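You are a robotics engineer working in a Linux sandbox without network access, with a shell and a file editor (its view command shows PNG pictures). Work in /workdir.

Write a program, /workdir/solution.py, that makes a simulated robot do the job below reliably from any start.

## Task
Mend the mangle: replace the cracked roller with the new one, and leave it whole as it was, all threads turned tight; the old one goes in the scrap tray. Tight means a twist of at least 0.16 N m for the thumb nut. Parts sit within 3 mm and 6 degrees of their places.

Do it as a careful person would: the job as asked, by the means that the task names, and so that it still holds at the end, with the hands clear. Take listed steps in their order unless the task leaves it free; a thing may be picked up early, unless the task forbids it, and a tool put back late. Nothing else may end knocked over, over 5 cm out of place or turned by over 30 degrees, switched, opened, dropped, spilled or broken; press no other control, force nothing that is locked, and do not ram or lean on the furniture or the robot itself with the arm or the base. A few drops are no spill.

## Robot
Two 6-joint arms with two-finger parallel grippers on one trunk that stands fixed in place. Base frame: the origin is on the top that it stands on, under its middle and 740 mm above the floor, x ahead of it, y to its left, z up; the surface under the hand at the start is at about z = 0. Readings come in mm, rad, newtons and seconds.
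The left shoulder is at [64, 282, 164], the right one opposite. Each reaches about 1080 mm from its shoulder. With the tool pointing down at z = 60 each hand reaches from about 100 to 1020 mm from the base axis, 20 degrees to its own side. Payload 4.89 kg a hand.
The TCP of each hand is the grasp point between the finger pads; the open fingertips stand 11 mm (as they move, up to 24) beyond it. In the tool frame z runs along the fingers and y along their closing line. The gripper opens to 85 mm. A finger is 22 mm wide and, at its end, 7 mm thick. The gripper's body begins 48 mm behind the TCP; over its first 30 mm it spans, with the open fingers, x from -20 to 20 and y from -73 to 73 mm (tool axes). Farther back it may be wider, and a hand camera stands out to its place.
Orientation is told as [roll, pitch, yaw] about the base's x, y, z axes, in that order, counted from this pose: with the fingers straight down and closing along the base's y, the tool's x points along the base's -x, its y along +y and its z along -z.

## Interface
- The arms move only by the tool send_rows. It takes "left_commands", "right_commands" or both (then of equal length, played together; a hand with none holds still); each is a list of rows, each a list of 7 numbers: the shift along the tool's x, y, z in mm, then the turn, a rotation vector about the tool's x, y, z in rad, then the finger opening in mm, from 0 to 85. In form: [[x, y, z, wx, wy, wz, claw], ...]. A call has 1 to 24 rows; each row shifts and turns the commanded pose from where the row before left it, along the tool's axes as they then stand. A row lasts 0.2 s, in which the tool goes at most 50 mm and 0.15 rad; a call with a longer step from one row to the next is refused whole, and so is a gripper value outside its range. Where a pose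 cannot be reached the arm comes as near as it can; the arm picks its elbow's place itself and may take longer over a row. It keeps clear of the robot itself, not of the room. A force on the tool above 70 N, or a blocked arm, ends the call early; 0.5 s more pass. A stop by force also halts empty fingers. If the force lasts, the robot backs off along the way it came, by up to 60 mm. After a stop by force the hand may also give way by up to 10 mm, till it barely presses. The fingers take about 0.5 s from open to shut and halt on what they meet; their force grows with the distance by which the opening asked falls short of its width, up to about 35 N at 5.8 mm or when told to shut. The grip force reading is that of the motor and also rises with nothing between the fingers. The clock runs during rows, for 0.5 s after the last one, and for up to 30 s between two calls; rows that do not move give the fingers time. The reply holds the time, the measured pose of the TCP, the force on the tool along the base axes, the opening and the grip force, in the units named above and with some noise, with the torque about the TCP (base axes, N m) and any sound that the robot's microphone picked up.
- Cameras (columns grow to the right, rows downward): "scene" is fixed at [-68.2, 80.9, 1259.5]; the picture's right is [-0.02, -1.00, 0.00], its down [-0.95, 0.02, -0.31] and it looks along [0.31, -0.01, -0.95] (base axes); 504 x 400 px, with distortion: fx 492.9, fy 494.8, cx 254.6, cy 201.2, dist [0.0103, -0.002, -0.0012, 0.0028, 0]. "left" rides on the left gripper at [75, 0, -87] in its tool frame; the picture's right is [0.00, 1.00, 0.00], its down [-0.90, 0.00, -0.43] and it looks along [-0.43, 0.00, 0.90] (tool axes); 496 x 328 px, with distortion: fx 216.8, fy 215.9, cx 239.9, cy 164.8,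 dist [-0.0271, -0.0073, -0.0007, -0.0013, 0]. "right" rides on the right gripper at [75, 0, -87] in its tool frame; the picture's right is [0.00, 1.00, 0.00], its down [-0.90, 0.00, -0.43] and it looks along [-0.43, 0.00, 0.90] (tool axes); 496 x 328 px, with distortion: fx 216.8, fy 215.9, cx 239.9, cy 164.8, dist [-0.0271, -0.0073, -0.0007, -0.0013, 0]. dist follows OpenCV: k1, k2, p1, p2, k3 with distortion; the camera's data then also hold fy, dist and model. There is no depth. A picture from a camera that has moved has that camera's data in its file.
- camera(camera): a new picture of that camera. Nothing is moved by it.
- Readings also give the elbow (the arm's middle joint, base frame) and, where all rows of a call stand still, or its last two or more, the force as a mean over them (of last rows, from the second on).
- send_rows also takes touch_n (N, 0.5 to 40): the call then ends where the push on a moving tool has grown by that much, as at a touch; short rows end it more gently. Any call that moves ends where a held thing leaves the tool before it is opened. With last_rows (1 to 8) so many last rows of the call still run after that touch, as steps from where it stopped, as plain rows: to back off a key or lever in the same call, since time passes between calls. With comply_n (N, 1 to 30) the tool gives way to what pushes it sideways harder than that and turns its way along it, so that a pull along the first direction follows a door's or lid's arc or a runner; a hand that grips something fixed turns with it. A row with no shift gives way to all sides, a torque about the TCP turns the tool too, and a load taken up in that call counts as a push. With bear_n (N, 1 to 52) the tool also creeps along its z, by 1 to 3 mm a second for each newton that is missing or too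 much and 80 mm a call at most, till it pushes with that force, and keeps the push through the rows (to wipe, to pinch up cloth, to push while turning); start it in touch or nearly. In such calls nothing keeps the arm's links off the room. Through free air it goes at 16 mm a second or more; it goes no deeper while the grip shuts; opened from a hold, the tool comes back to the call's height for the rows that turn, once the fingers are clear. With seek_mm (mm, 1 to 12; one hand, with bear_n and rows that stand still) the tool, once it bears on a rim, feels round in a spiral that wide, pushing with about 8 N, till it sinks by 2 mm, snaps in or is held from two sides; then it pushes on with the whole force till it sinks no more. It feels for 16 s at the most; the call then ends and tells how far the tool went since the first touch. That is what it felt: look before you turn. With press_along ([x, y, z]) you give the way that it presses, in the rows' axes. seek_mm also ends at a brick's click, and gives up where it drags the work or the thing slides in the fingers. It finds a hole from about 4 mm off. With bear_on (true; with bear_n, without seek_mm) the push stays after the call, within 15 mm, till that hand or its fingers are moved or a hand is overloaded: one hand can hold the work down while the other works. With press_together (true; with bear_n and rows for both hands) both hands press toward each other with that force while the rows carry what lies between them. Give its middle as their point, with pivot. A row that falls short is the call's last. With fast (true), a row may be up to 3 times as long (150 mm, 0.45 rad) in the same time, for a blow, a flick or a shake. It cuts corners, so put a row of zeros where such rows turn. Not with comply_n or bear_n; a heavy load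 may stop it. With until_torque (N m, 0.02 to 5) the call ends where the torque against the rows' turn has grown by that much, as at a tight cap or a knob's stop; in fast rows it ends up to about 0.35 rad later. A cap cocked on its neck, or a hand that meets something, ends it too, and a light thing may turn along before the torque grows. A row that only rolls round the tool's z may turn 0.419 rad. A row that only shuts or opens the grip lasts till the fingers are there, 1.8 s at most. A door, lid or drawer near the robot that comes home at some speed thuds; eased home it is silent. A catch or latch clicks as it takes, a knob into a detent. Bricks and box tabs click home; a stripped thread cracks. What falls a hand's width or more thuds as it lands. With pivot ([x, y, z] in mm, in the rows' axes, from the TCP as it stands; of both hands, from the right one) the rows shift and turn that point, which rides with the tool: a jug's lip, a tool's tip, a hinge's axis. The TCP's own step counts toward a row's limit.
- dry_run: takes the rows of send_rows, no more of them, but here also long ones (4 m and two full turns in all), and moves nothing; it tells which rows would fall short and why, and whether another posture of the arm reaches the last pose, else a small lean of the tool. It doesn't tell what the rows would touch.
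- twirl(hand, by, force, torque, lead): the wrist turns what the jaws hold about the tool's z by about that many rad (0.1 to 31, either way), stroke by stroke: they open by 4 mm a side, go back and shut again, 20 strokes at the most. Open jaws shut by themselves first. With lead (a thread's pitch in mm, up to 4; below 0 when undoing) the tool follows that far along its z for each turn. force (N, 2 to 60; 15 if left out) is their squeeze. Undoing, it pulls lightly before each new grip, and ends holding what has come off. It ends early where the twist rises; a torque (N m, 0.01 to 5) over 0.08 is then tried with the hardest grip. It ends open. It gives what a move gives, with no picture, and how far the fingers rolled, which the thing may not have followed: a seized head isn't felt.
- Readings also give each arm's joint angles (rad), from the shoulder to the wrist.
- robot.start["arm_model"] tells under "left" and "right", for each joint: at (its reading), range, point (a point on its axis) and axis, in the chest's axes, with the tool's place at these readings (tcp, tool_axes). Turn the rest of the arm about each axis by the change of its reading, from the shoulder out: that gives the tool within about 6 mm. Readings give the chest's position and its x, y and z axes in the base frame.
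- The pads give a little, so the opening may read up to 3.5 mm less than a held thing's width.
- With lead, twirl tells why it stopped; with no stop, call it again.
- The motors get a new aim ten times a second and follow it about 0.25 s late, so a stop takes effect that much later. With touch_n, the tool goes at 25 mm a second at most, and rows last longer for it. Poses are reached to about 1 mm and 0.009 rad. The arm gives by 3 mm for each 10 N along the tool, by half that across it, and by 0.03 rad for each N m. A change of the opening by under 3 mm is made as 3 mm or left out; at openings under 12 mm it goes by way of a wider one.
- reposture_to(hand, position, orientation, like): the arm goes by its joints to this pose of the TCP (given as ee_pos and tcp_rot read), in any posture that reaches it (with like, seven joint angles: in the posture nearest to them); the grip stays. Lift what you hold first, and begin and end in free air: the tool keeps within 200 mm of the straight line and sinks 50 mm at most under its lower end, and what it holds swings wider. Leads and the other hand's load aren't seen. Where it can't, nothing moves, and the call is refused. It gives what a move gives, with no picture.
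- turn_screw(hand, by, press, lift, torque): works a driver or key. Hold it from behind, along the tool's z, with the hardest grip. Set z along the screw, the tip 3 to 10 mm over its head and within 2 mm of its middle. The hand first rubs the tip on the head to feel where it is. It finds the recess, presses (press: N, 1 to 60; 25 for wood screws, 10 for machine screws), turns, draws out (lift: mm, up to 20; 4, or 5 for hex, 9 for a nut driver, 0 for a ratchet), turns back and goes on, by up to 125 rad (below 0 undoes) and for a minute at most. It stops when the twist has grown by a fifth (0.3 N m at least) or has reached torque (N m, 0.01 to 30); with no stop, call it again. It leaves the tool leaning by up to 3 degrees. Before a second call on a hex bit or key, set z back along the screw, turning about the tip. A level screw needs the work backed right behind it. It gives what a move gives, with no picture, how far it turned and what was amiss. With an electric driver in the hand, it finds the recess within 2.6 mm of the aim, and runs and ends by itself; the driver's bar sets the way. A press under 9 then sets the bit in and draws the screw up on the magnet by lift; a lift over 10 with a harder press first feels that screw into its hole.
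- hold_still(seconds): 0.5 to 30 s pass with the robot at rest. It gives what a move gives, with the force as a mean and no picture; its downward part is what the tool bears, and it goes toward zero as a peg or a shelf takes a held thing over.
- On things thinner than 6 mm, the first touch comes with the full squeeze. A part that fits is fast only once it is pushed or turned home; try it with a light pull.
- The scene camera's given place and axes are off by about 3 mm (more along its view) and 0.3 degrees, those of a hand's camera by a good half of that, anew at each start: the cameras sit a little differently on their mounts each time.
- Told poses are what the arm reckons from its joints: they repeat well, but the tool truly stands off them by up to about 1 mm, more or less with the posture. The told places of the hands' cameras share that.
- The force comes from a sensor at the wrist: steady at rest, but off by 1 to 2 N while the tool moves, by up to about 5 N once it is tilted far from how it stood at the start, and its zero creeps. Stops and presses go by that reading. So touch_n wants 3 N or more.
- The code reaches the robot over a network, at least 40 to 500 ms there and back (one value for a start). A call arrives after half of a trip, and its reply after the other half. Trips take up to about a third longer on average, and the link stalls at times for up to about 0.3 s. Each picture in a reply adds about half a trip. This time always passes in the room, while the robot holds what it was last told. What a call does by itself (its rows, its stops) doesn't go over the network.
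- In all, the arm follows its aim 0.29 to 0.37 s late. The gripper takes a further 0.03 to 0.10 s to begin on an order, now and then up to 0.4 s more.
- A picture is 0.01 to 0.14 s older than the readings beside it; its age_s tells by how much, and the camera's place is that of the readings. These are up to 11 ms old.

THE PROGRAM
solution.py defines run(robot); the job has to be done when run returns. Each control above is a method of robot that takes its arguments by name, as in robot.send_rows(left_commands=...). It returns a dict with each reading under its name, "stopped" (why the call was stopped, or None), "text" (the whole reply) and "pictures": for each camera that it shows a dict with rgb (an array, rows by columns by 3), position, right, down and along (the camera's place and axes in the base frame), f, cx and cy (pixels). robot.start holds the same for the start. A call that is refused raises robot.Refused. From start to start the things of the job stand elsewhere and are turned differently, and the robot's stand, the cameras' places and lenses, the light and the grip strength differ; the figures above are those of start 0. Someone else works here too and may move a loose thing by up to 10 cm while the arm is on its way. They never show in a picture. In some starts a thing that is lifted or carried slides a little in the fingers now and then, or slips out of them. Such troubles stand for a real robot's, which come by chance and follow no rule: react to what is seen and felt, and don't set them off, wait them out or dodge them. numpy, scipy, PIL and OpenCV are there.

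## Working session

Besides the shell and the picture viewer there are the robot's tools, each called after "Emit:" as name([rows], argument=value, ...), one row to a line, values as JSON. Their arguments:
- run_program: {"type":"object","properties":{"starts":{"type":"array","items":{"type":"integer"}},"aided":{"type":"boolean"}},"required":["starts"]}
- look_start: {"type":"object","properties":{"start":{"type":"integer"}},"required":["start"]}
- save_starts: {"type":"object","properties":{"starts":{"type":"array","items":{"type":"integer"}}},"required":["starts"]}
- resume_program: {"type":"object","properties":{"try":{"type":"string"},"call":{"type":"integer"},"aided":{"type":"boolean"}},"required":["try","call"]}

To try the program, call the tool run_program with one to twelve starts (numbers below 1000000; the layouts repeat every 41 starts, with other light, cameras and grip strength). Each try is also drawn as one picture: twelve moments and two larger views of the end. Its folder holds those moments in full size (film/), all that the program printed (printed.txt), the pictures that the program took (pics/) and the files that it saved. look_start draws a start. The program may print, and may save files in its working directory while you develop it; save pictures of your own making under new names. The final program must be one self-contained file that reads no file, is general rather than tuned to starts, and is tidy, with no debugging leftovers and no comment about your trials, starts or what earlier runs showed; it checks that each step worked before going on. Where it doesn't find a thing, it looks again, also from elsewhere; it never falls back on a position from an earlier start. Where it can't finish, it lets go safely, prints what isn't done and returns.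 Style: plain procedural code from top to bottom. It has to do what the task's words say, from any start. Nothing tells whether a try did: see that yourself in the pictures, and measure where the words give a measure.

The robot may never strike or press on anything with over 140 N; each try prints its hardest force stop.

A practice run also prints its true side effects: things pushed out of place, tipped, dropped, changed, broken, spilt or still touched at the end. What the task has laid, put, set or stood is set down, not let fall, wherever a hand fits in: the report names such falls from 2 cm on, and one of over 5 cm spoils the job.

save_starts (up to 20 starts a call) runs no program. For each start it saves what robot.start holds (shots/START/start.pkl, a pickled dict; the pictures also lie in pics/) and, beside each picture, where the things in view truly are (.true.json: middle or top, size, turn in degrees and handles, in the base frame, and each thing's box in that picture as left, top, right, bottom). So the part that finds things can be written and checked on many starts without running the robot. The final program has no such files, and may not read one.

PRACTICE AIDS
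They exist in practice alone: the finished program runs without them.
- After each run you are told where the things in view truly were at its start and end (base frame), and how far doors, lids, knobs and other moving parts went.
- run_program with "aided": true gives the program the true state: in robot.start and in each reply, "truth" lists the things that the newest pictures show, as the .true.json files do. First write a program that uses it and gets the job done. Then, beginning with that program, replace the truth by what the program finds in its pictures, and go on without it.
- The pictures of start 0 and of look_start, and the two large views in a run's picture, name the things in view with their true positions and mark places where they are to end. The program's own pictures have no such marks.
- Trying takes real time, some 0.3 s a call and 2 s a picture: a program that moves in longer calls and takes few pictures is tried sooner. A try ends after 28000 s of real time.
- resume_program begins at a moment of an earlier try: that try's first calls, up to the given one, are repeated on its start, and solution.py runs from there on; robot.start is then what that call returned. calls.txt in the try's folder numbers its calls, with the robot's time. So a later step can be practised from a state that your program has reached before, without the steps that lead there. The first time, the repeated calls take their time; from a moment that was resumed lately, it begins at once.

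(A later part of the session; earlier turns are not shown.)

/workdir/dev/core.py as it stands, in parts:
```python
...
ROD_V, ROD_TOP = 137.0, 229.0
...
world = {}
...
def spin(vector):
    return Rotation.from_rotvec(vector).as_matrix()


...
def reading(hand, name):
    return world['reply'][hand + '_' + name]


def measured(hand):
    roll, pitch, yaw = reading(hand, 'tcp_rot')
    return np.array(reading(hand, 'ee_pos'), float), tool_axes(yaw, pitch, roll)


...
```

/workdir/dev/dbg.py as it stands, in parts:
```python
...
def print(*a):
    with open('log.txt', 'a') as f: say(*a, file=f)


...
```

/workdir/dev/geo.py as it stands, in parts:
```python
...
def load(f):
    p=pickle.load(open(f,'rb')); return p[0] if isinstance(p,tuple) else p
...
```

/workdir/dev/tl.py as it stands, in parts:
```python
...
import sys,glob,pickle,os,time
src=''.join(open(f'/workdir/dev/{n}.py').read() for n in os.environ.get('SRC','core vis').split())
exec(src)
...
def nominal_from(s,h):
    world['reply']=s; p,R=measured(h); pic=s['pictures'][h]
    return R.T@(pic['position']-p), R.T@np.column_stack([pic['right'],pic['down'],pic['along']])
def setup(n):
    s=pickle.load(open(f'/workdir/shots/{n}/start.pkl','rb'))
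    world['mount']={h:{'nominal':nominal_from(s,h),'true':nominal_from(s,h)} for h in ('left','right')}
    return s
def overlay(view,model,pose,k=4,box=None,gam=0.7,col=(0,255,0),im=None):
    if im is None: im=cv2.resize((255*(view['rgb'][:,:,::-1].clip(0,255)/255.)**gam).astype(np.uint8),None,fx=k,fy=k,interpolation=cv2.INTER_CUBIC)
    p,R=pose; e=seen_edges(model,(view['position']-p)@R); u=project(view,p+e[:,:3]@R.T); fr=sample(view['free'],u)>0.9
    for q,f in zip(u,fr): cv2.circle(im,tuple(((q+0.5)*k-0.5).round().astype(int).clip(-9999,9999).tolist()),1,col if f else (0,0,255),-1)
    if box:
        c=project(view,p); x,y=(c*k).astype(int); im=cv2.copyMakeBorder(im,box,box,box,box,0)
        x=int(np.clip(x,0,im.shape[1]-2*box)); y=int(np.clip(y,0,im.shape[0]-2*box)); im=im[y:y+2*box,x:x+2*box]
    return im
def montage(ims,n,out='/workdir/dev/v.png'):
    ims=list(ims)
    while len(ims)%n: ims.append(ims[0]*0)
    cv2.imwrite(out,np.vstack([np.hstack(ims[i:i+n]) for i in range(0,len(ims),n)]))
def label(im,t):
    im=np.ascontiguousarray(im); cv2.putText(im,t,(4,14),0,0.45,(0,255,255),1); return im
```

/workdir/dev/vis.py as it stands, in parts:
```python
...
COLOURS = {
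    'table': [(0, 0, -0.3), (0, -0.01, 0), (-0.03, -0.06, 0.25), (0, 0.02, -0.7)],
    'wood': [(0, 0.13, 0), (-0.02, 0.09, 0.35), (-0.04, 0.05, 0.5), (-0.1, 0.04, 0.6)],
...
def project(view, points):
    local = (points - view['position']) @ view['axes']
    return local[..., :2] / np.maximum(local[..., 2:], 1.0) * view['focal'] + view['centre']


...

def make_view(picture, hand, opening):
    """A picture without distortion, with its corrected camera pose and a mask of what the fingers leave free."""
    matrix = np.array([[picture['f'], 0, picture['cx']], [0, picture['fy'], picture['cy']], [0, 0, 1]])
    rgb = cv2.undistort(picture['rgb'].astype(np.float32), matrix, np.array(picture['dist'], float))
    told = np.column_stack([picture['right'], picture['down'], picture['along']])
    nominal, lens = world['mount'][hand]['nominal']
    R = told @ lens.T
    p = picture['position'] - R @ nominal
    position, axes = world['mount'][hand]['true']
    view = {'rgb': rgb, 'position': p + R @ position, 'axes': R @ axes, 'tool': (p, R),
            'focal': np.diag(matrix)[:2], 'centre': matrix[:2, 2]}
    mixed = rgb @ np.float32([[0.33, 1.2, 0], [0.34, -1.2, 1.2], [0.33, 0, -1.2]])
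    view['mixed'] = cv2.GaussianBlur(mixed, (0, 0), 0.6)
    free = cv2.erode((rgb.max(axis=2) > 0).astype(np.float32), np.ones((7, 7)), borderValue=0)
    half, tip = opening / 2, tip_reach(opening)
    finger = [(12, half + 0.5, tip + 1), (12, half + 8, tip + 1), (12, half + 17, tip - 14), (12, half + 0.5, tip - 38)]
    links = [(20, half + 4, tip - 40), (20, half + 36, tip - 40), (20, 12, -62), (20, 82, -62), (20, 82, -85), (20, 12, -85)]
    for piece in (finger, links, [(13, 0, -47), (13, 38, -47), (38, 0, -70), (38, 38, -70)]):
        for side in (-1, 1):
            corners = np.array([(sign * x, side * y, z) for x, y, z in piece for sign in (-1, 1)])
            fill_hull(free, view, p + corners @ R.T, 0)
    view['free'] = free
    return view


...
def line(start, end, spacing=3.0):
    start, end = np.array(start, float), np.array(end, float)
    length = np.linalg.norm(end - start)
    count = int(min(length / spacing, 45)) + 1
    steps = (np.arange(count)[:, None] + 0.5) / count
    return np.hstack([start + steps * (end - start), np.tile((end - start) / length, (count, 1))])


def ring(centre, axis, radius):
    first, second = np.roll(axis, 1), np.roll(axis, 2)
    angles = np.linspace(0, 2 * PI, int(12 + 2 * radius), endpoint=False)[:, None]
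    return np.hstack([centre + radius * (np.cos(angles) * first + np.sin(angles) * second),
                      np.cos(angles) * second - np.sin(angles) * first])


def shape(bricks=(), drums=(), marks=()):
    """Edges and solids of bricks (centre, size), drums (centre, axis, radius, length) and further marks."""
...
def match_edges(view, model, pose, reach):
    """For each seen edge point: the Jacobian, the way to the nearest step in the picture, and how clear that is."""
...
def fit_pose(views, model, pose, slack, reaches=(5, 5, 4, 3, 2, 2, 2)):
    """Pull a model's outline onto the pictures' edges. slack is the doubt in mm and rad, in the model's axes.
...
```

View /workdir/dev/v.png

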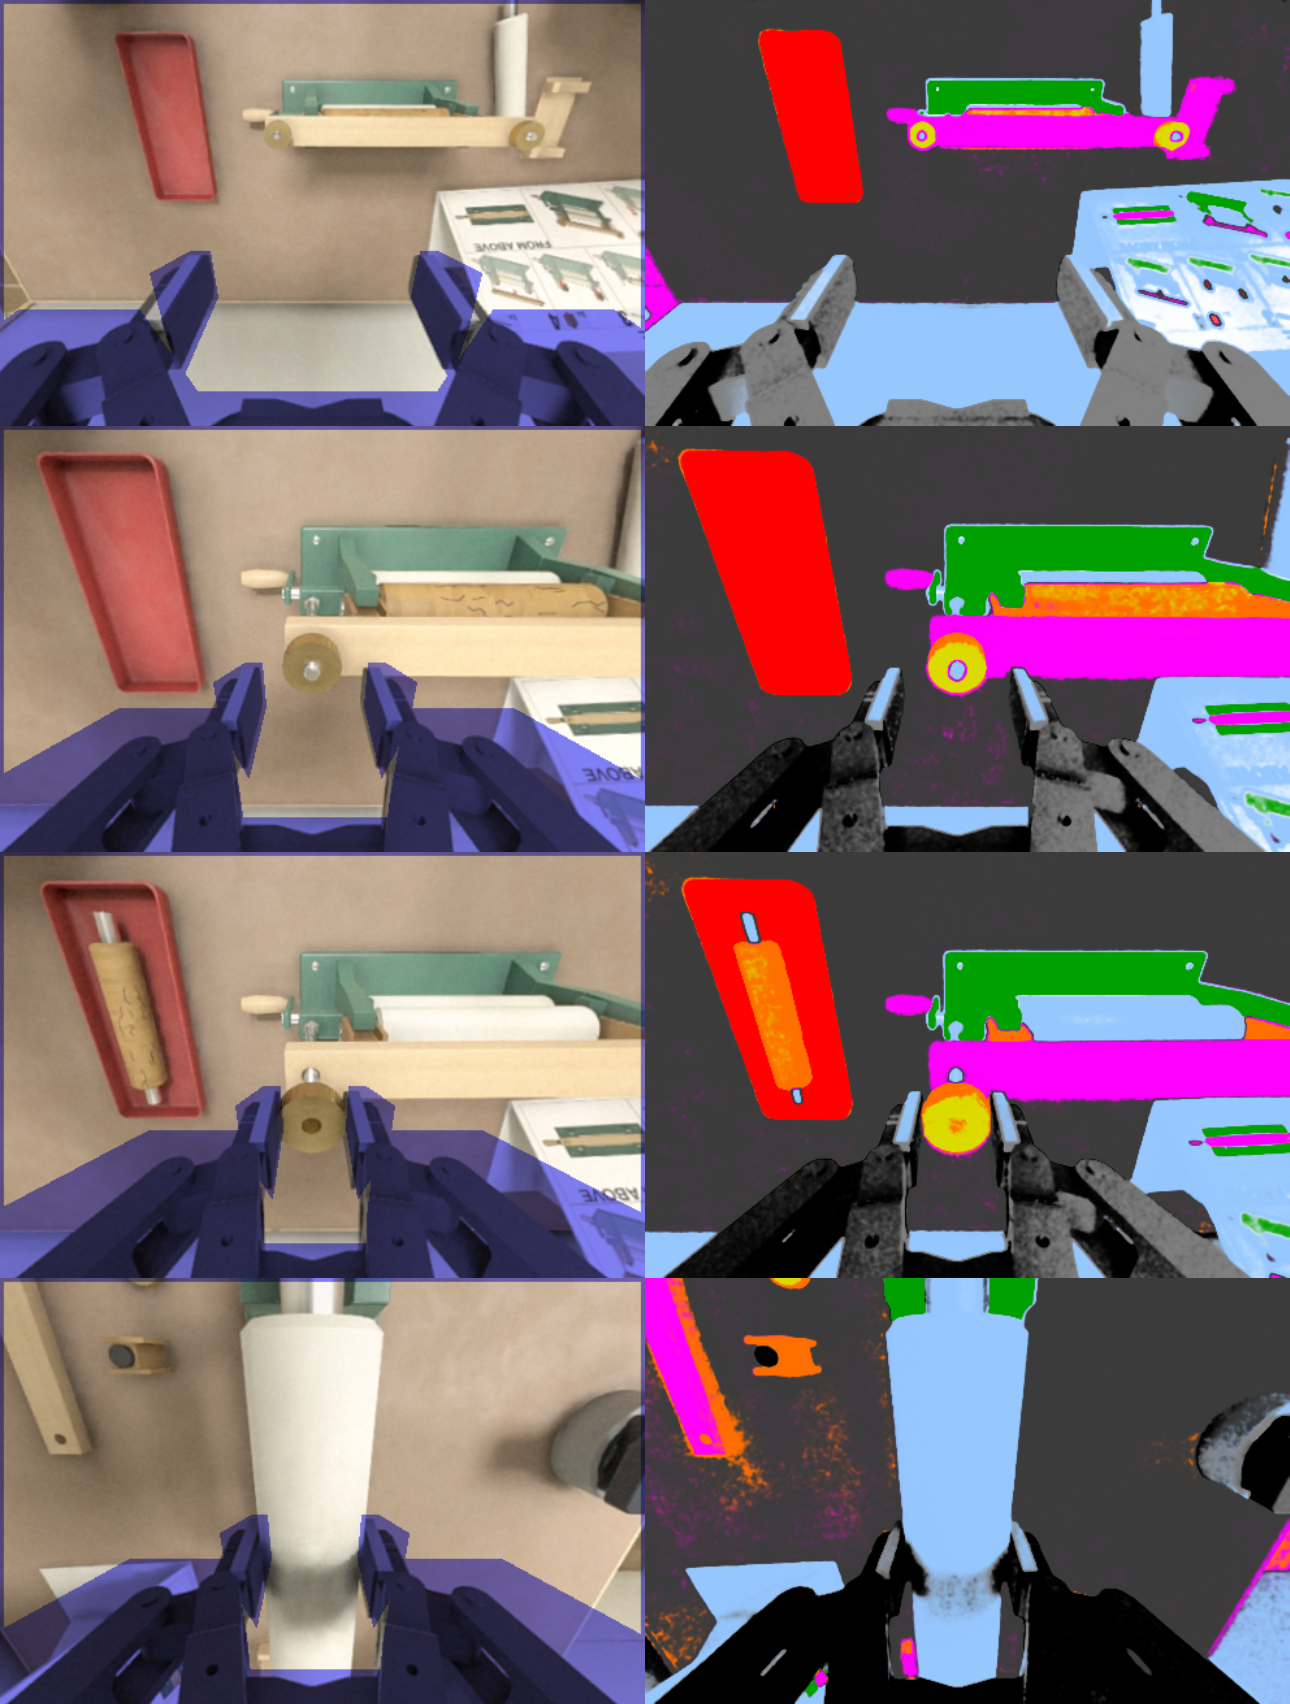

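```bash
cd /workdir; cat > dev/t2.py <<'E'
exec(open('/workdir/dev/tl.py').read())
for n in (2,3,4):
    s=setup(n); print(n,world['mount']['right']['nominal'][0])
    for fn in sorted(glob.glob(f'runs/016_start{n}/p*right.pkl')):
        if not any(k in fn for k in('calib','near','1_over','nutover')): continue
        pic,tr,rd=pickle.load(open(fn,'rb')); rd['pictures']={'right':pic}; a,b=nominal_from(rd,'right')
        print('  ',fn[-24:-10],a,Rotation.from_matrix(b).as_euler('xyz',degrees=True),rd['right_ee_pos'],round(rd['right_tcp_rot'][2],2))
print(sorted(set((s['pictures'][h]['f'],s['pictures'][h]['cx'],s['pictures'][h]['cy']) for s in map(setup,range(41)) for h in ('left','right'))))
E
python3 dev/t2.py
```

```text
2 [ 75.1   1.2 -86. ]
   rt2/p004_calib [ 76.1   -0.14 -86.3 ] [-25.42  -0.    89.91] [348.2, -137.4, 269.4] -1.57
   rt2/p005_calib [ 75.17   0.98 -86.15] [-25.55   0.1   89.97] [348.1, -137.3, 269.2] -0.0
   rt2/p006_calib [ 74.19   0.21 -86.03] [-25.51  -0.05  89.94] [348.2, -137.2, 269.0] 1.57
   rt2/p007_calib [ 75.09  -1.04 -86.2 ] [-25.51  -0.    90.05] [348.1, -137.1, 269.4] 3.13
   2/p008_nutover [ 75.4    0.95 -85.9 ] [-25.52   0.02  89.93] [348.2, -137.1, 260.3] -0.0
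   2/p012_nutover [ 75.27   1.15 -85.95] [-25.5    0.01  90.01] [348.3, 136.7, 260.4] 0.0
   9_block-1_near [ 74.14  -0.16 -85.92] [-25.52   0.02  89.94] [589.1, -329.7, 95.7] 1.57
   1_block-1_over [ 75.96  -0.1  -86.14] [-25.46   0.02  89.96] [348.5, -99.2, 225.6] -1.57
   45_block1_near [ 74.14   0.11 -85.82] [-25.54  -0.01  90.03] [488.2, -74.5, 95.9] 1.57
   47_block1_over [ 74.43  -0.08 -85.95] [-25.54  -0.04  90.04] [348.3, 99.7, 225.2] 1.57
   p051_yoke_near [ 74.2    0.23 -86.2 ] [-25.49  -0.    90.  ] [588.0, -139.6, 70.7] 1.57
   057_nut-1_near [ 73.8    0.07 -85.9 ] [-25.52  -0.05  90.04] [477.7, -211.1, 71.9] 1.57
   059_nut-1_over [ 75.1    0.96 -85.8 ] [-25.43   0.05  90.03] [347.6, -136.8, 265.9] 0.0
   p063_nut1_near [ 73.9   -0.   -86.52] [-25.47  -0.03  89.92] [478.0, -140.2, 71.9] 1.57
   p065_nut1_over [ 75.13   1.   -86.13] [-25.52   0.06  90.02] [348.5, 136.5, 266.5] 0.0
3 [ 75.  -1. -86.]
   rt3/p004_calib [ 73.96   0.32 -86.08] [-25.52   0.02  90.03] [298.6, -137.2, 269.2] -1.57
   rt3/p005_calib [ 75.    -0.83 -86.2 ] [-25.56  -0.03  89.95] [298.5, -137.1, 269.6] 0.0
   rt3/p006_calib [ 76.    -0.23 -86.1 ] [-25.49  -0.02  90.  ] [298.5, -137.0, 269.4] 1.57
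   rt3/p007_calib [ 75.28   0.85 -86.25] [-25.51   0.03  89.98] [298.6, -136.8, 269.2] 3.13
   3/p008_nutover [ 74.73  -0.71 -86.35] [-25.47  -0.    89.97] [297.5, -137.2, 260.9] 0.0
   3/p012_nutover [ 74.93  -0.75 -86.15] [-25.46  -0.07  90.04] [298.6, 136.2, 260.9] 0.0
   /p033_new_near [ 75.04  -0.58 -86.15] [-25.51  -0.05  89.99] [238.2, 227.3, 77.0] 0.29
   9_block-1_near [ 75.46  -0.06 -86.2 ] [-25.39  -0.06  90.05] [537.7, -330.2, 96.1] 1.57
   1_block-1_over [ 74.27   0.29 -86.15] [-25.57   0.    90.06] [298.3, -100.1, 225.4] -1.57
   45_block1_near [ 75.84  -0.07 -86.  ] [-25.47  -0.09  90.04] [439.6, -75.1, 95.9] 1.57
   47_block1_over [ 75.83  -0.03 -86.05] [-25.4   -0.03  89.99] [297.4, 100.1, 225.1] 1.58
   p051_yoke_near [ 76.05  -0.31 -86.3 ] [-25.46   0.01  89.94] [538.1, -140.5, 70.4] 1.58
   057_nut-1_near [ 76.17  -0.04 -86.55] [-25.47   0.01  90.02] [427.8, -210.0, 71.9] 1.57
   059_nut-1_over [ 74.77  -1.06 -86.25] [-25.52  -0.01  90.02] [297.8, -136.8, 266.3] -0.0
   p063_nut1_near [ 76.    -0.26 -86.3 ] [-25.46   0.03  89.98] [429.5, -139.6, 72.0] 1.57
   p065_nut1_over [ 75.04  -0.64 -86.03] [-25.55   0.01  89.96] [298.7, 136.2, 266.3] -0.0
4 [ 75.4  -0.7 -86.1]
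   rt4/p004_calib [ 74.06  -0.6  -86.3 ] [-25.51  -0.13  89.99] [248.5, 14.1, 268.9] -1.57
   rt4/p005_calib [ 75.56  -0.72 -86.3 ] [-25.43  -0.02  90.05] [248.4, 14.1, 268.7] 0.0
   rt4/p006_calib [ 75.77   0.62 -86.38] [-25.44   0.04  90.05] [248.4, 14.1, 269.0] 1.57
   rt4/p007_calib [ 74.31   0.96 -86.3 ] [-25.52   0.04  90.03] [248.6, 13.9, 268.7] 3.13
   4/p008_nutover [ 75.7   -0.64 -86.23] [-25.44  -0.06  89.97] [248.6, 12.4, 260.6] 0.0
   4/p012_nutover [ 75.67  -0.65 -86.15] [-25.44  -0.07  90.04] [247.9, 286.3, 260.5] -0.01
   /p033_new_near [ 75.29   0.84 -86.12] [-25.45   0.05  90.06] [331.0, 317.5, 76.6] 2.1
   9_block-1_near [ 75.93   0.22 -86.22] [-25.46   0.09  90.07] [489.9, -180.0, 96.9] 1.56
   1_block-1_over [ 74.2   -0.42 -86.3 ] [-25.54  -0.07  90.02] [248.6, 50.3, 225.0] -1.57
   45_block1_near [ 75.77   0.27 -86.15] [-25.45   0.04  90.  ] [387.5, 73.3, 96.3] 1.58
   47_block1_over [ 75.77   0.61 -86.05] [-25.49  -0.01  90.  ] [248.8, 249.3, 225.2] 1.57
   p051_yoke_near [ 75.86   0.36 -86.57] [-25.4    0.07  89.99] [488.0, 9.4, 69.8] 1.57
   057_nut-1_near [ 75.8    0.57 -86.1 ] [-25.47   0.13  90.01] [377.5, -59.3, 72.4] 1.57
   059_nut-1_over [ 75.65  -0.84 -86.2 ] [-25.43  -0.03  90.06] [247.6, 13.6, 265.8] 0.0
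   p063_nut1_near [ 76.03   0.57 -85.95] [-25.48   0.09  90.01] [378.1, 10.4, 71.7] 1.57
   p065_nut1_over [ 75.6   -0.98 -86.1 ] [-25.48  -0.1   90.01] [247.9, 287.4, 266.1] 0.0
[(216.8, 239.9, 164.8)]
```

```bash
cd /workdir; cat > dev/t2.py <<'E'
exec(open('/workdir/dev/tl.py').read())
A=[]
for s in map(setup,range(41)):
    for h in ('left','right'): A.append(np.r_[world['mount'][h]['nominal'][0],Rotation.from_matrix(world['mount'][h]['nominal'][1]).as_euler('xyz',degrees=True)])
A=np.array(A); np.set_printoptions(precision=3); print(A[::2].mean(0),A[::2].std(0)); print(A[1::2].mean(0),A[1::2].std(0))
np.set_printoptions(precision=2)
L=Rotation.from_euler('xyz',[-25.5,0,90],degrees=True).as_matrix()
def e_of(rd,pic,h):
    world['reply']=rd; p,R=measured(h); Rc=np.column_stack([pic['right'],pic['down'],pic['along']])@L.T
    return pic['position']-Rc@[75,0,-87]-p,p
for n in (2,3,4,6,8,10,12,13):
    s=setup(n); E=[]
    for fn in sorted(glob.glob(f'runs/016_start{n}/p*right.pkl')):
        if not any(k in fn for k in('near','_over','nutover','blockover','far','carried')): continue
        pic,tr,rd=pickle.load(open(fn,'rb')); E.append(np.r_[e_of(rd,pic,'right')])
    E=np.array(E); hi=E[:,5]>200; print(n,e_of(s,s['pictures']['right'],'right')[0],'high',E[hi,:3].mean(0),E[hi,:3].std(0),'low',E[~hi,:3].mean(0),E[~hi,:3].std(0), s['chest position'])
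E
python3 dev/t2.py
```

```text
[ 75.068  -0.066 -87.499 -25.482  -0.006  89.989] [0.501 0.599 0.151 0.058 0.067 0.06 ]
[ 75.124   0.141 -86.091 -25.487  -0.002  90.012] [0.669 0.747 0.221 0.057 0.05  0.058]
2 [-0.17  1.28 -1.06] high [-0.11  1.01 -0.98] [0.17 0.17 0.16] low [-0.11  0.95 -0.95] [0.1  0.15 0.19] [-0.0, 0.0, 164.0]
3 [ 0.08 -1.02 -0.92] high [ 0.18 -0.94 -0.81] [0.11 0.18 0.12] low [ 0.18 -1.   -0.81] [0.17 0.19 0.23] [-0.2, -0.0, 164.0]
4 [-0.48 -0.82 -0.97] high [-0.58 -0.87 -0.87] [0.19 0.15 0.14] low [-0.55 -0.91 -0.88] [0.14 0.14 0.16] [0.1, 0.1, 164.1]
6 [ 0.7  -0.35 -0.8 ] high [ 0.79 -0.39 -0.73] [0.13 0.19 0.16] low [ 0.94 -0.4  -0.77] [0.16 0.15 0.15] [-0.1, -0.1, 164.1]
8 [ 0.17 -0.8  -0.71] high [ 0.28 -0.87 -0.82] [0.11 0.22 0.11] low [ 0.41 -1.   -0.94] [0.16 0.16 0.13] [-0.0, 0.1, 163.9]
10 [ 0.54  0.49 -0.95] high [ 0.57  0.76 -0.91] [0.16 0.16 0.14] low [ 0.46  0.77 -0.96] [0.15 0.12 0.13] [0.0, -0.0, 164.2]
12 [-0.72  0.39 -0.62] high [-0.87  0.4  -0.69] [0.12 0.18 0.2 ] low [-0.79  0.23 -0.62] [0.2  0.11 0.1 ] [0.0, 0.0, 164.2]
13 [ 0.22  0.08 -0.98] high [ 0.67 -0.23 -1.2 ] [0.42 0.52 0.14] low [ 0.95 -0.62 -1.13] [0.27 0.22 0.14] [0.2, -0.1, 164.0]
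```

```bash
cd /workdir; python3 - <<'E'
s=open('dev/vis.py').read()
a=s.index("def make_view"); b=s.index("    mixed = rgb @")
s=s[:a]+'''def make_view(picture, hand, tool, opening):
    """A picture without distortion, with its camera's pose and a mask of what the fingers leave free."""
    matrix = np.array([[picture['f'], 0, picture['cx']], [0, picture['fy'], picture['cy']], [0, 0, 1]])
    rgb = cv2.undistort(picture['rgb'].astype(np.float32), matrix, np.array(picture['dist'], float))
    (p, R), (position, axes) = tool, world['mount'][hand]
    view = {'rgb': rgb, 'position': p + R @ position, 'axes': R @ axes,
            'focal': np.diag(matrix)[:2], 'centre': matrix[:2, 2]}
'''+s[b:]
s=s.replace("links = [(20, half + 4, tip - 40), (20, half + 36, tip - 40), (20, 12, -62), (20, 82, -62), (20, 82, -85), (20, 12, -85)]",
"links = [(20, half, tip - 39), (17, half + 31, tip - 42), (20, 10, -62), (17, half / 2 + 52, -68), (20, 12, -85)]")
s=s.replace("'table': [(0, 0, -0.3), (0, -0.01, 0), (-0.03, -0.06, 0.25), (0, 0.02, -0.7)],","'table': [(0.01, 0.02, -0.25), (0, -0.01, 0), (-0.03, -0.06, 0.25), (0.01, 0.03, -0.7)],")
open('dev/vis.py','w').write(s)
s=open('dev/tl.py').read()
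s=s.replace("world['mount']={h:{'nominal':nominal_from(s,h),'true':nominal_from(s,h)} for h in ('left','right')}","world['mount']={h:NOM for h in ('left','right')}")
s=s.replace("def setup(n):","""NOM=(np.array([75,0,-87.]),Rotation.from_euler('xyz',[-25.49,0,90],degrees=True).as_matrix())
def view_of(rd,pic,h):
    world['reply']=rd; v=make_view(pic,h,measured(h),reading(h,'opening')); v['tool']=measured(h); return v
def load_view(fn):
    pic,tr,rd=pickle.load(open(fn,'rb')); v=view_of(rd,pic,fn.split('_')[-1][:-4]); v['truth']=tr; v['rd']=rd; return v
def setup(n):""")
open('dev/tl.py','w').write(s)
E
cat > dev/t3.py <<'E'
exec(open('/workdir/dev/tl.py').read())
setup(0); V=[]
for n in range(41):
    s=setup(n)
    for h in ('left','right'):
        v=make_view(s['pictures'][h],h,(np.zeros(3),np.eye(3)),85); v['free'][:]=1; v['free'][-4:]=0; v['free'][:,:4]=0; v['free'][:,-4:]=0; V.append(v)
M=np.median([v['rgb'] for v in V],axis=0); k=4
im=cv2.resize((255*(M[:,:,::-1]/255.)**0.5).astype(np.uint8),None,fx=k,fy=k,interpolation=cv2.INTER_CUBIC)
for x in range(0,496,20): cv2.line(im,(x*k+2,0),(x*k+2,2000),(0,255,255),1); cv2.putText(im,str(x),(x*k+4,180*k+12),0,0.45,(0,0,255))
for y in range(180,328,20): cv2.line(im,(0,y*k+2),(2000,y*k+2),(0,255,255),1); cv2.putText(im,str(y),(2,y*k+14),0,0.45,(0,0,255))
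cv2.imwrite('dev/v.png',im[180*k:])
E
python3 dev/t3.py
```

```text
(no output)
```

View /workdir/dev/v.png

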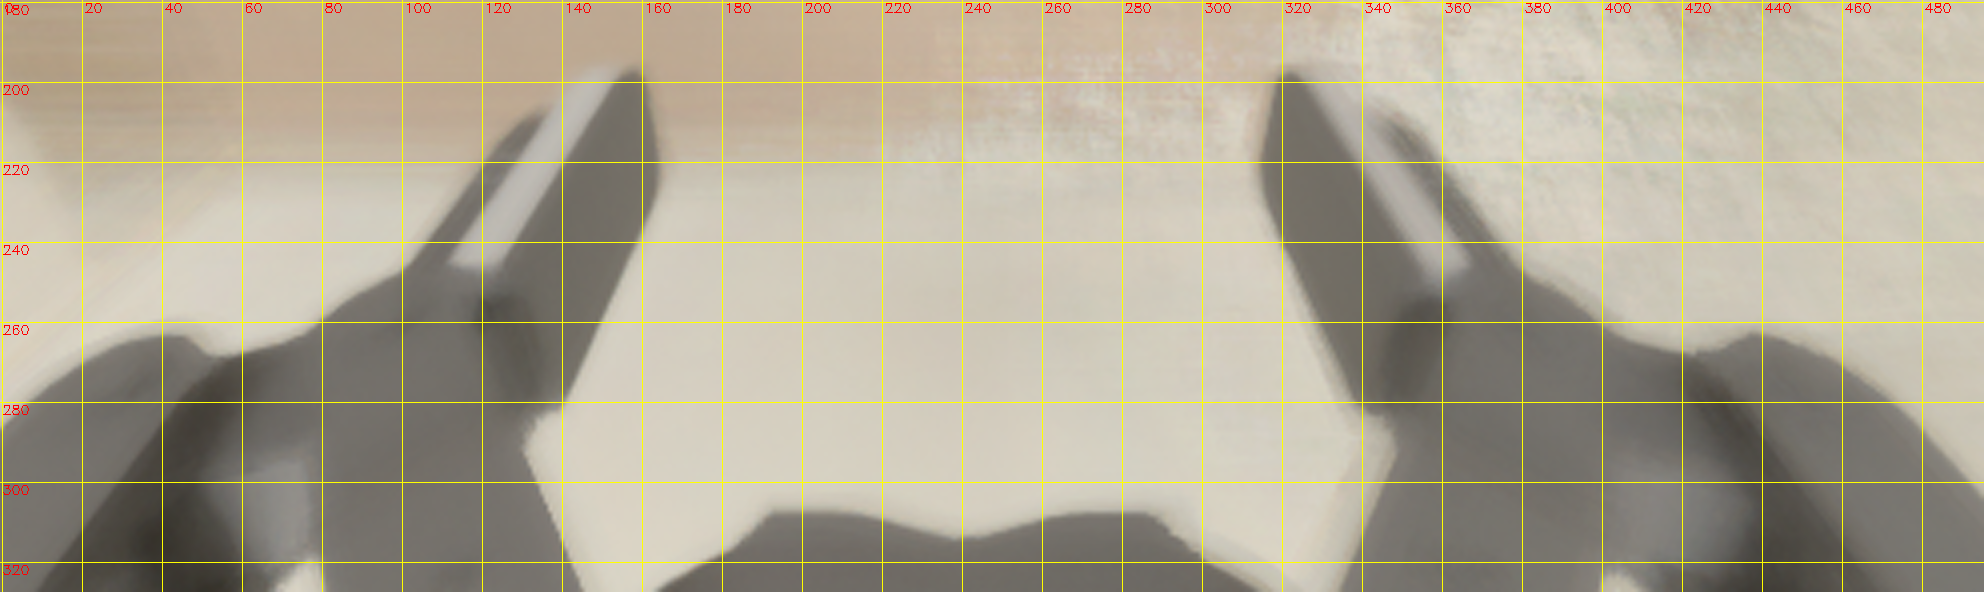

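```bash
cd /workdir; cat > dev/t3.py <<'E'
exec(open('/workdir/dev/tl.py').read())
setup(0); V=[]
def fview(pic,h):
    v=make_view(pic,h,(np.zeros(3),np.eye(3)),85); v['free'][:]=1; v['free'][-3:]=0; return v
for n in range(41):
    s=setup(n)
    for h in ('left','right'): V.append(fview(s['pictures'][h],h))
v=V[0]
def back(u,ax,val):
    d=v['axes']@np.r_[(np.array(u)-v['centre'])/v['focal'],1]; return v['position']+d*(val-v['position'][ax])/d[ax]
S=[((148,196),(157,196),0,11),((160.7,201),(164,221),1,-42.5),((162.5,232),(142,277),0,-11),((132,294),(143,322),0,-19.5),((194,307.5),(213,307.5),0,11.6),((219,308.5),(236,313.5),0,11.6),((125,215),(105,242),0,7),((152,201),(126,242),0,11)]
S=np.array([[back(a,ax,val),back(b,ax,val)] for a,b,ax,val in S])*[1,-1,1]; print(S.reshape(-1,6))
def model(S): return shape(marks=[line(a*[1,s,1],b*[1,s,1],1.5) for a,b in S for s in(-1,1)])
C=NOM[0]
def fitcam(v,S):
    m=model(S-C*[1,0,1]); best=None
    for st in ([0,0,0],[0,2.5,0],[0,-2.5,0],[2,0,1.3],[-2,0,-1.3]):
        r=fit_pose([v],m,(C+st,np.eye(3)),np.array([2,2,2,.003,.003,.003]),(8,6,4,3,2,2))
        if best is None or r[1]>best[1]: best=r
    return best
S0=S.copy()
for it in range(4):
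    P=[fitcam(v,S) for v in V]
    T=np.array([np.r_[p-C,Rotation.from_matrix(R).as_rotvec()*57.3,sh] for (p,R),sh in P]); print('mean',T.mean(0),'std',T.std(0),'min share',T[:,6].min())
    if it==3: break
    nS=len(S)*6; N=nS+6*len(V); H=np.zeros((N,N)); g=np.zeros(N); rms=np.zeros((len(S),2))
    for i,v in enumerate(V):
        pose=P[i][0]
        for j,(a,b) in enumerate(S-C*[1,0,1]):
            for s in(-1,1):
                m=shape(marks=[line(a*[1,s,1],b*[1,s,1],1.5)]); J,w,c=match_edges(v,m,pose,2); n=len(m['edges'])
                if len(w)!=n: continue
                t=((np.arange(n)+.5)/n)[:,None]; A=np.hstack([J[:,:3]*[1,s,1]*(1-t),J[:,:3]*[1,s,1]*t,J]); idx=np.r_[6*j:6*j+6,nS+6*i:nS+6*i+6]
                W=c**2/(1+(w/0.5)**2)**2/0.4**2*0.5; H[np.ix_(idx,idx)]+=A.T@(W[:,None]*A); g[idx]+=A.T@(W*w); rms[j]+=[np.median(w)**2,1]
        k=1/np.array([1.5,1.5,1.5,.003,.003,.003])**2; idx=np.r_[nS+6*i:nS+6*i+6]; H[idx,idx]+=k; g[idx]-=k*np.r_[T[i,:3],T[i,3:6]/57.3]
    idx=np.arange(nS); H[idx,idx]+=1/2**2; g[idx]-=(S-S0).ravel()/2**2
    S=S+np.linalg.solve(H,g)[:nS].reshape(S.shape); print('rms',np.sqrt(rms[:,0]/rms[:,1]))
print(S.reshape(-1,6)); print(np.corrcoef(T[:,:6].T)); np.save('dev/fing.npy',S); print(T[:12])
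E
python3 dev/t3.py
```

```text
[[ 11.    48.38   8.92  11.    43.64   8.92]
 [  7.33  42.5    9.62  -5.77  42.5    8.98]
 [-11.    43.16   5.94 -11.    43.18 -22.08]
 [-19.5   48.46 -24.18 -19.5   38.84 -35.8 ]
 [ 11.6   13.07 -48.83  11.6    7.66 -48.83]
 [ 11.6    5.93 -49.11  11.6    1.08 -50.47]
 [  7.    56.29  -1.76   7.    56.18 -19.39]
 [ 11.    44.61   4.37  11.    44.65 -23.37]]
mean [-0.32 -0.18 -0.06  0.01  0.    0.01  0.67] std [1.14 1.26 1.82 0.03 0.05 0.02 0.03] min share 0.6026794151489097
rms [0.52 1.18 0.15 1.29 0.35 0.52 0.77 0.1 ]
mean [ 0.03 -0.16 -0.07  0.02  0.02  0.01  0.8 ] std [1.13 1.24 1.59 0.04 0.06 0.04 0.04] min share 0.7279501488341112
rms [0.3  0.25 0.12 1.42 0.16 0.18 0.15 0.06]
mean [ 0.05 -0.15 -0.01  0.02  0.01  0.01  0.81] std [1.12 1.25 1.59 0.04 0.06 0.04 0.04] min share 0.7268783017128033
rms [0.27 0.14 0.11 1.4  0.16 0.13 0.09 0.06]
mean [ 0.05 -0.15 -0.    0.02  0.01  0.01  0.81] std [1.12 1.25 1.59 0.04 0.06 0.04 0.04] min share 0.7232167146032927
[[ 10.83  48.4    8.56  10.79  43.68   8.29]
 [  7.3   42.39  10.52  -5.8   42.25  10.17]
 [-10.36  42.62   5.94 -10.46  42.62 -22.08]
 [-14.98  48.59 -24.3  -15.06  38.84 -35.8 ]
 [ 11.57  13.07 -48.99  11.31   7.68 -48.84]
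 [ 11.3    5.98 -49.31  11.4    1.14 -50.68]
 [  6.75  56.52  -1.75   6.73  56.58 -19.39]
 [ 11.03  44.35   4.38  11.23  44.19 -23.36]]
[[ 1.    0.28 -0.42 -0.08  0.01 -0.06]
 [ 0.28  1.    0.01 -0.21  0.19 -0.27]
 [-0.42  0.01  1.    0.07  0.3  -0.1 ]
 [-0.08 -0.21  0.07  1.   -0.   -0.48]
 [ 0.01  0.19  0.3  -0.    1.   -0.03]
 [-0.06 -0.27 -0.1  -0.48 -0.03  1.  ]]
[[-0.06  0.11 -1.82  0.1  -0.02  0.01  0.77]
 [ 0.91 -1.25 -0.47  0.06  0.06  0.03  0.82]
 [-0.69 -1.2   0.77  0.12 -0.08 -0.02  0.78]
 [-2.03 -2.35  0.33 -0.02 -0.04  0.02  0.79]
 [ 0.05 -0.63 -0.33  0.04 -0.09 -0.01  0.86]
 [-0.93 -1.81  1.6   0.1  -0.05 -0.03  0.81]
 [ 0.43 -3.24 -1.22  0.06  0.02  0.03  0.74]
 [ 0.36 -0.12  0.31  0.07  0.01  0.07  0.89]
 [ 0.06 -1.29  0.55  0.02  0.01  0.08  0.81]
 [ 1.89  0.96 -0.61  0.02  0.11 -0.    0.86]
 [ 0.92  0.91 -0.22  0.05  0.05  0.02  0.83]
 [ 1.63 -0.26 -3.89  0.03 -0.03  0.02  0.79]]
```

```bash
cd /workdir; cat > dev/mod.py <<'E'


# ---------------------------------------------------------------- the things

# Straight pieces of the open gripper's outline, as its own camera sees them (tool axes, one side).
GRIPPER_OUTLINE = [((10.83, 48.4, 8.56), (10.79, 43.68, 8.29)), ((7.3, 42.39, 10.52), (-5.8, 42.25, 10.17)),
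                   ((-10.36, 42.62, 5.94), (-10.46, 42.62, -22.08)), ((11.57, 13.07, -48.99), (11.31, 7.68, -48.84)),
                   ((11.3, 5.98, -49.31), (11.4, 1.14, -50.68)), ((6.75, 56.52, -1.75), (6.73, 56.58, -19.39)),
                   ((11.03, 44.35, 4.38), (11.23, 44.19, -23.36))]

# Each part in its own axes, from its middle: x is the way that lies along the rollers, z is up.
ORIGIN = np.zeros(3)
NUT = shape(drums=[(ORIGIN, Z, 14.8, 16)], marks=[ring(end * 8 * Z, Z, 4.4) for end in (-1, 1)])
BLOCK = shape(bricks=[((-10.5, 0, -3), (4, 32, 48)), ((10.5, 0, -3), (4, 32, 48)), ((0, 0, -3), (17, 19, 48))],
              drums=[(24 * Z, Z, 8, 6)])
YOKE = shape(bricks=[(ORIGIN, (304, 32, 16))],
             marks=[ring(side * ROD_V * X + end * 8 * Z, Z, 5) for side in (-1, 1) for end in (-1, 1)])
ROLLER = shape(drums=[(ORIGIN, X, 21, 170), (ORIGIN, X, 8.2, 228)])


def calibrate(hand, picture):
    """Correct the camera's place on the hand by the outline of the open fingers in its picture."""
    position, axes = world['mount'][hand]
    view = make_view(picture, hand, (ORIGIN, np.eye(3)), 85)
    view['free'][:-3] = 1
    model = shape(marks=[line(np.multiply(a, (1, side, 1)) - position, np.multiply(b, (1, side, 1)) - position, 1.5)
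                         for a, b in GRIPPER_OUTLINE for side in (-1, 1)])
    starts = [ORIGIN] + [sign * 2.5 * axes[:, i] for sign in (-1, 1) for i in range(3)]
    slack = np.array([2, 2, 2, 0.0015, 0.0015, 0.0015])
    (p, R), share = max((fit_pose([view], model, (position + start, np.eye(3)), slack, (8, 6, 4, 3, 2, 2))
                         for start in starts), key=lambda result: result[1])
    if share > 0.6:
        world['mount'][hand] = R.T @ (position - p) + position, R.T @ axes
    return share
E
sed -i "s/'core vis'/'core vis mod'/" dev/tl.py
cat >> dev/tl.py <<'E'
def setup_cal(n):
    s=setup(n%41)
    for h in ('left','right'): calibrate(h,s['pictures'][h])
    return s
def tpose(t): return np.array(t['centre'],float),spin(Z*np.radians(t['yaw']))
def tnear(v,name,p=None):
    p=v['tool'][0] if p is None else p
    c=[t for t in v['truth'] if t['name']==name]; return min(c,key=lambda t:np.linalg.norm(np.array(t['centre'])-p)) if c else None
E
cat > dev/t4.py <<'E'
exec(open('/workdir/dev/tl.py').read())
ims=[]
for n in (3,6):
  setup_cal(n)
  for tag,name,M,sl in [('p005','thumb nut',NUT,0),('p009','thumb nut',NUT,0),('p057','thumb nut',NUT,0),('p039','bearing block',BLOCK,1),('p041','bearing block',BLOCK,1),('p036','bearing block',BLOCK,1)]:
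    v=load_view(glob.glob(f'runs/016_start{n}/{tag}*')[0]); t=tnear(v,name,np.array([440,-75,27]) if tag=='p036' else None)
    if t is None: continue
    pose,sh=fit_pose([v],M,tpose(t),np.array([3,3,1,.001,.001,.1*sl])); print(n,tag,pose[0]-tpose(t)[0],round(sh,2))
    ims.append(overlay(v,M,pose,6,240,0.5))
montage(ims,4)
E
python3 dev/t4.py
```

```text
3 p005 [ 1.11 -0.13  0.23] 0.41
3 p009 [0.56 0.06 0.33] 0.47
3 p057 [ 0.26 -0.33  0.12] 0.55
3 p039 [ 0.19 -0.62 -0.6 ] 0.44
3 p041 [ 0.24  1.31 -0.81] 0.45
3 p036 [-0.72 -1.43  0.09] 0.41
6 p005 [ 1.33 -0.48  0.25] 0.42
6 p009 [0.99 0.33 0.17] 0.48
6 p057 [ 0.76 -1.05  0.06] 0.53
6 p039 [-0.12 -0.73 -0.63] 0.48
6 p041 [ 0.47  0.06 -0.75] 0.49
6 p036 [-0.97  0.15 -0.29] 0.51
```

View /workdir/dev/v.png

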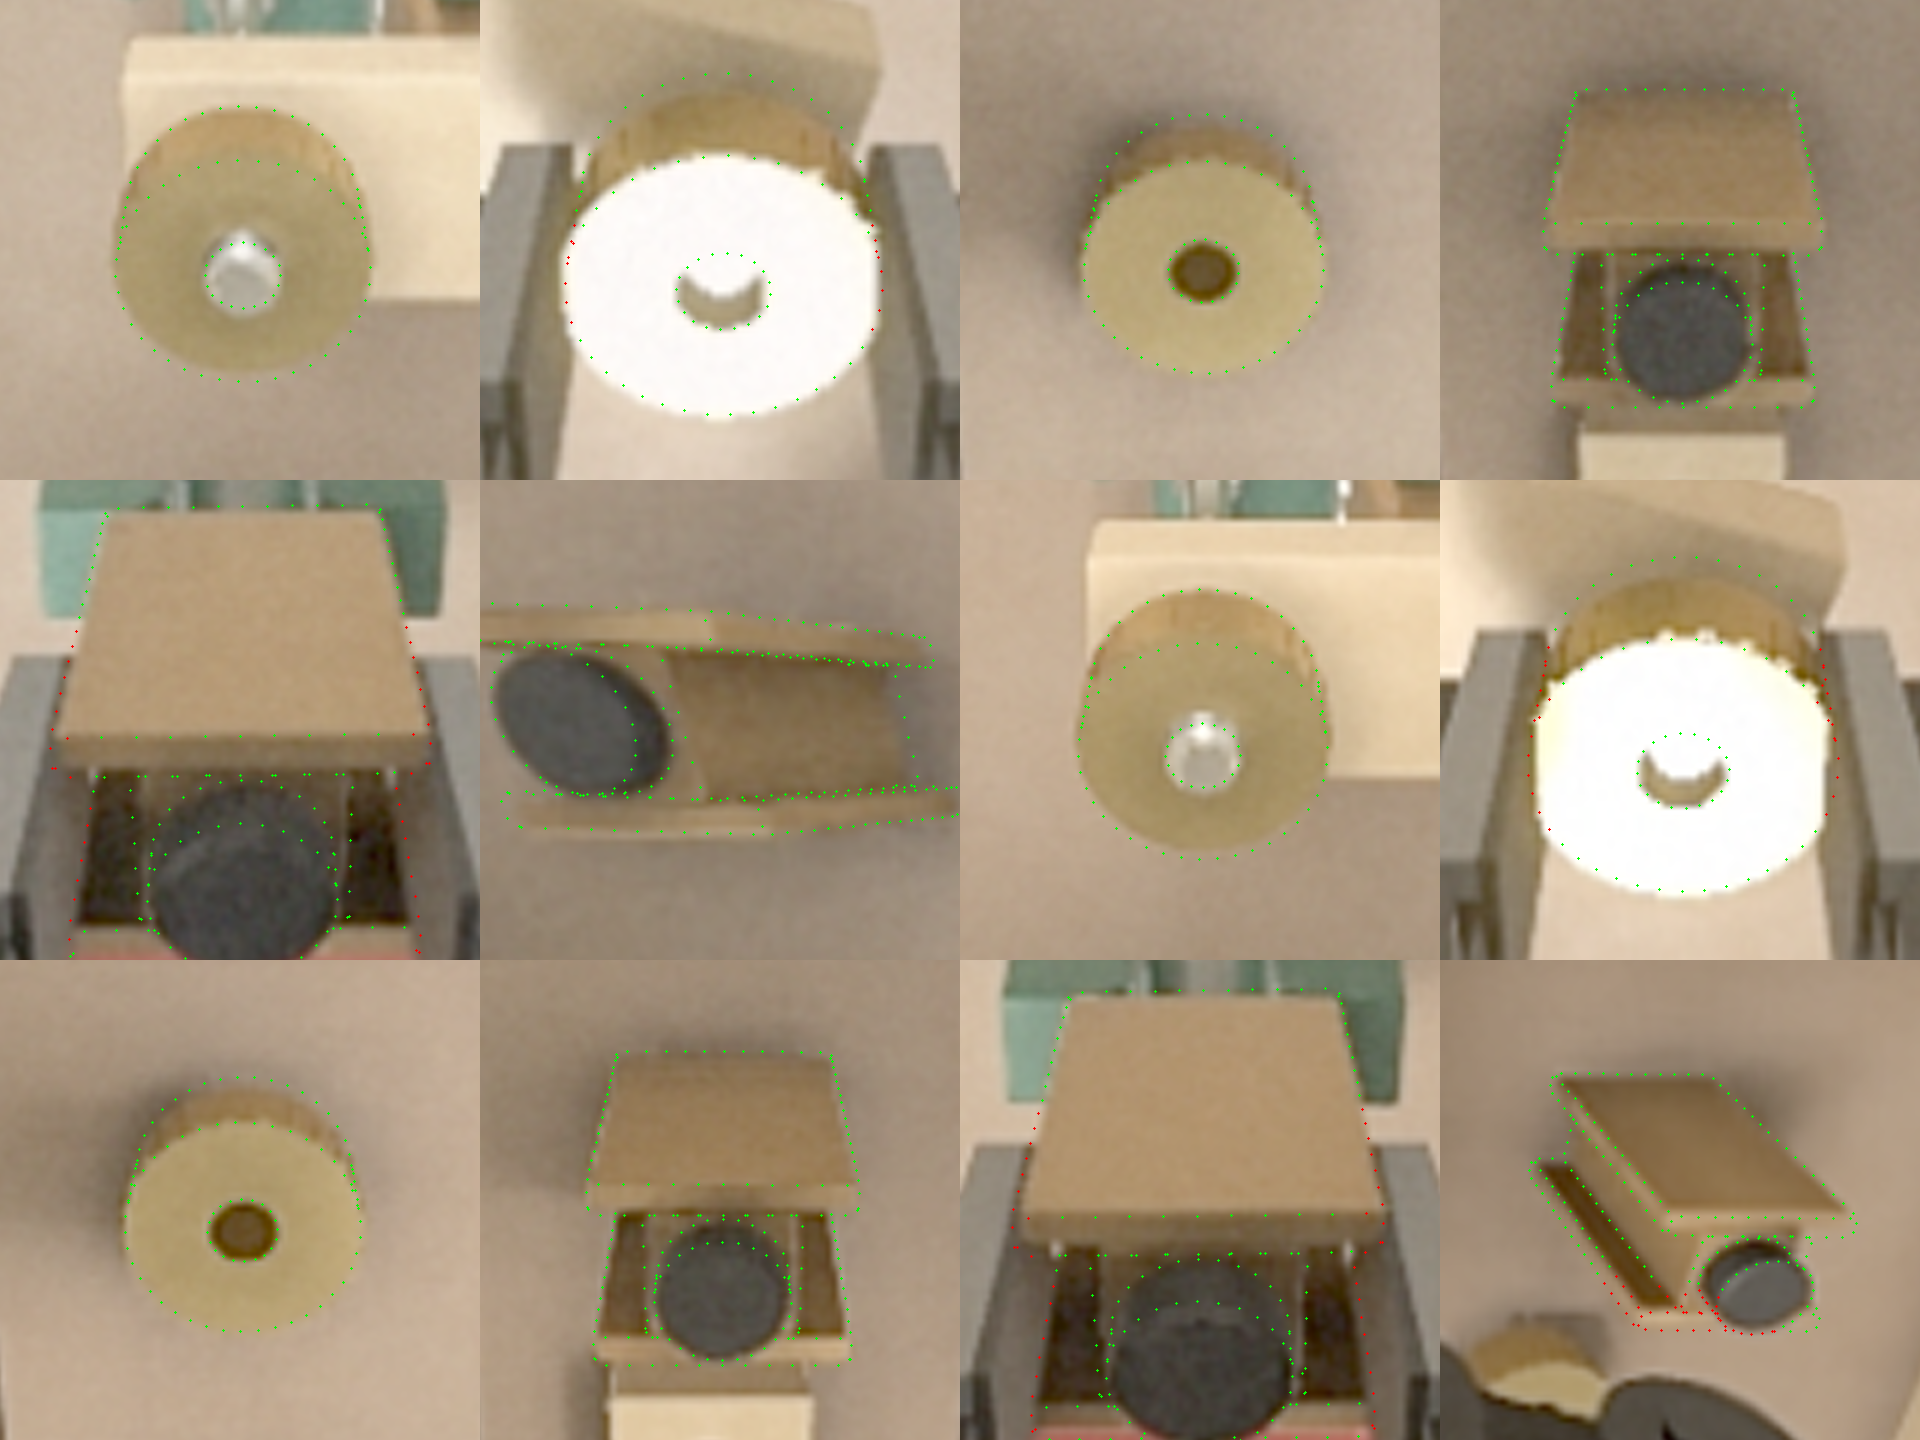

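```bash
cd /workdir; cat > dev/t5.py <<'E'
exec(open('/workdir/dev/tl.py').read())
c=[]
for fn in glob.glob('runs/01[56]_*/p*.pkl'):
    if 'scene' in fn: continue
    pic,tr,rd=pickle.load(open(fn,'rb'))
    v={'position':pic['position'],'axes':np.column_stack([pic['right'],pic['down'],pic['along']]),'focal':216.,'centre':np.array([240,165])}
    for t in tr:
        if t['name']!='thumb nut': continue
        d=np.array(t['centre'])-pic['position']; u=project(v,np.array(t['centre'],float))
        if d@pic['along']>0 and 25<u[0]<470 and 20<u[1]<215:
            el=np.degrees(np.arcsin(-d[2]/np.linalg.norm(d))); c.append((0 if t['tilt']>20 else el+np.linalg.norm(d)/20,fn,u,el,np.linalg.norm(d)))
c.sort(key=lambda x:x[0]); ims=[]; seen=set()
for _,fn,u,el,d in c:
    key=fn.split('/')[-1][5:]
    if key in seen: continue
    seen.add(key); pic=pickle.load(open(fn,'rb'))[0]
    im=cv2.getRectSubPix(pic['rgb'][:,:,::-1].copy(),(60,60),tuple(map(float,u)))[::-1,::-1]
    ims.append(label(cv2.resize(im,None,fx=6,fy=6,interpolation=cv2.INTER_CUBIC),f'{key} el{el:.0f} d{d:.0f}'))
    if len(ims)==10: break
montage(ims,5)
E
python3 dev/t5.py
```

```text
(no output)
```

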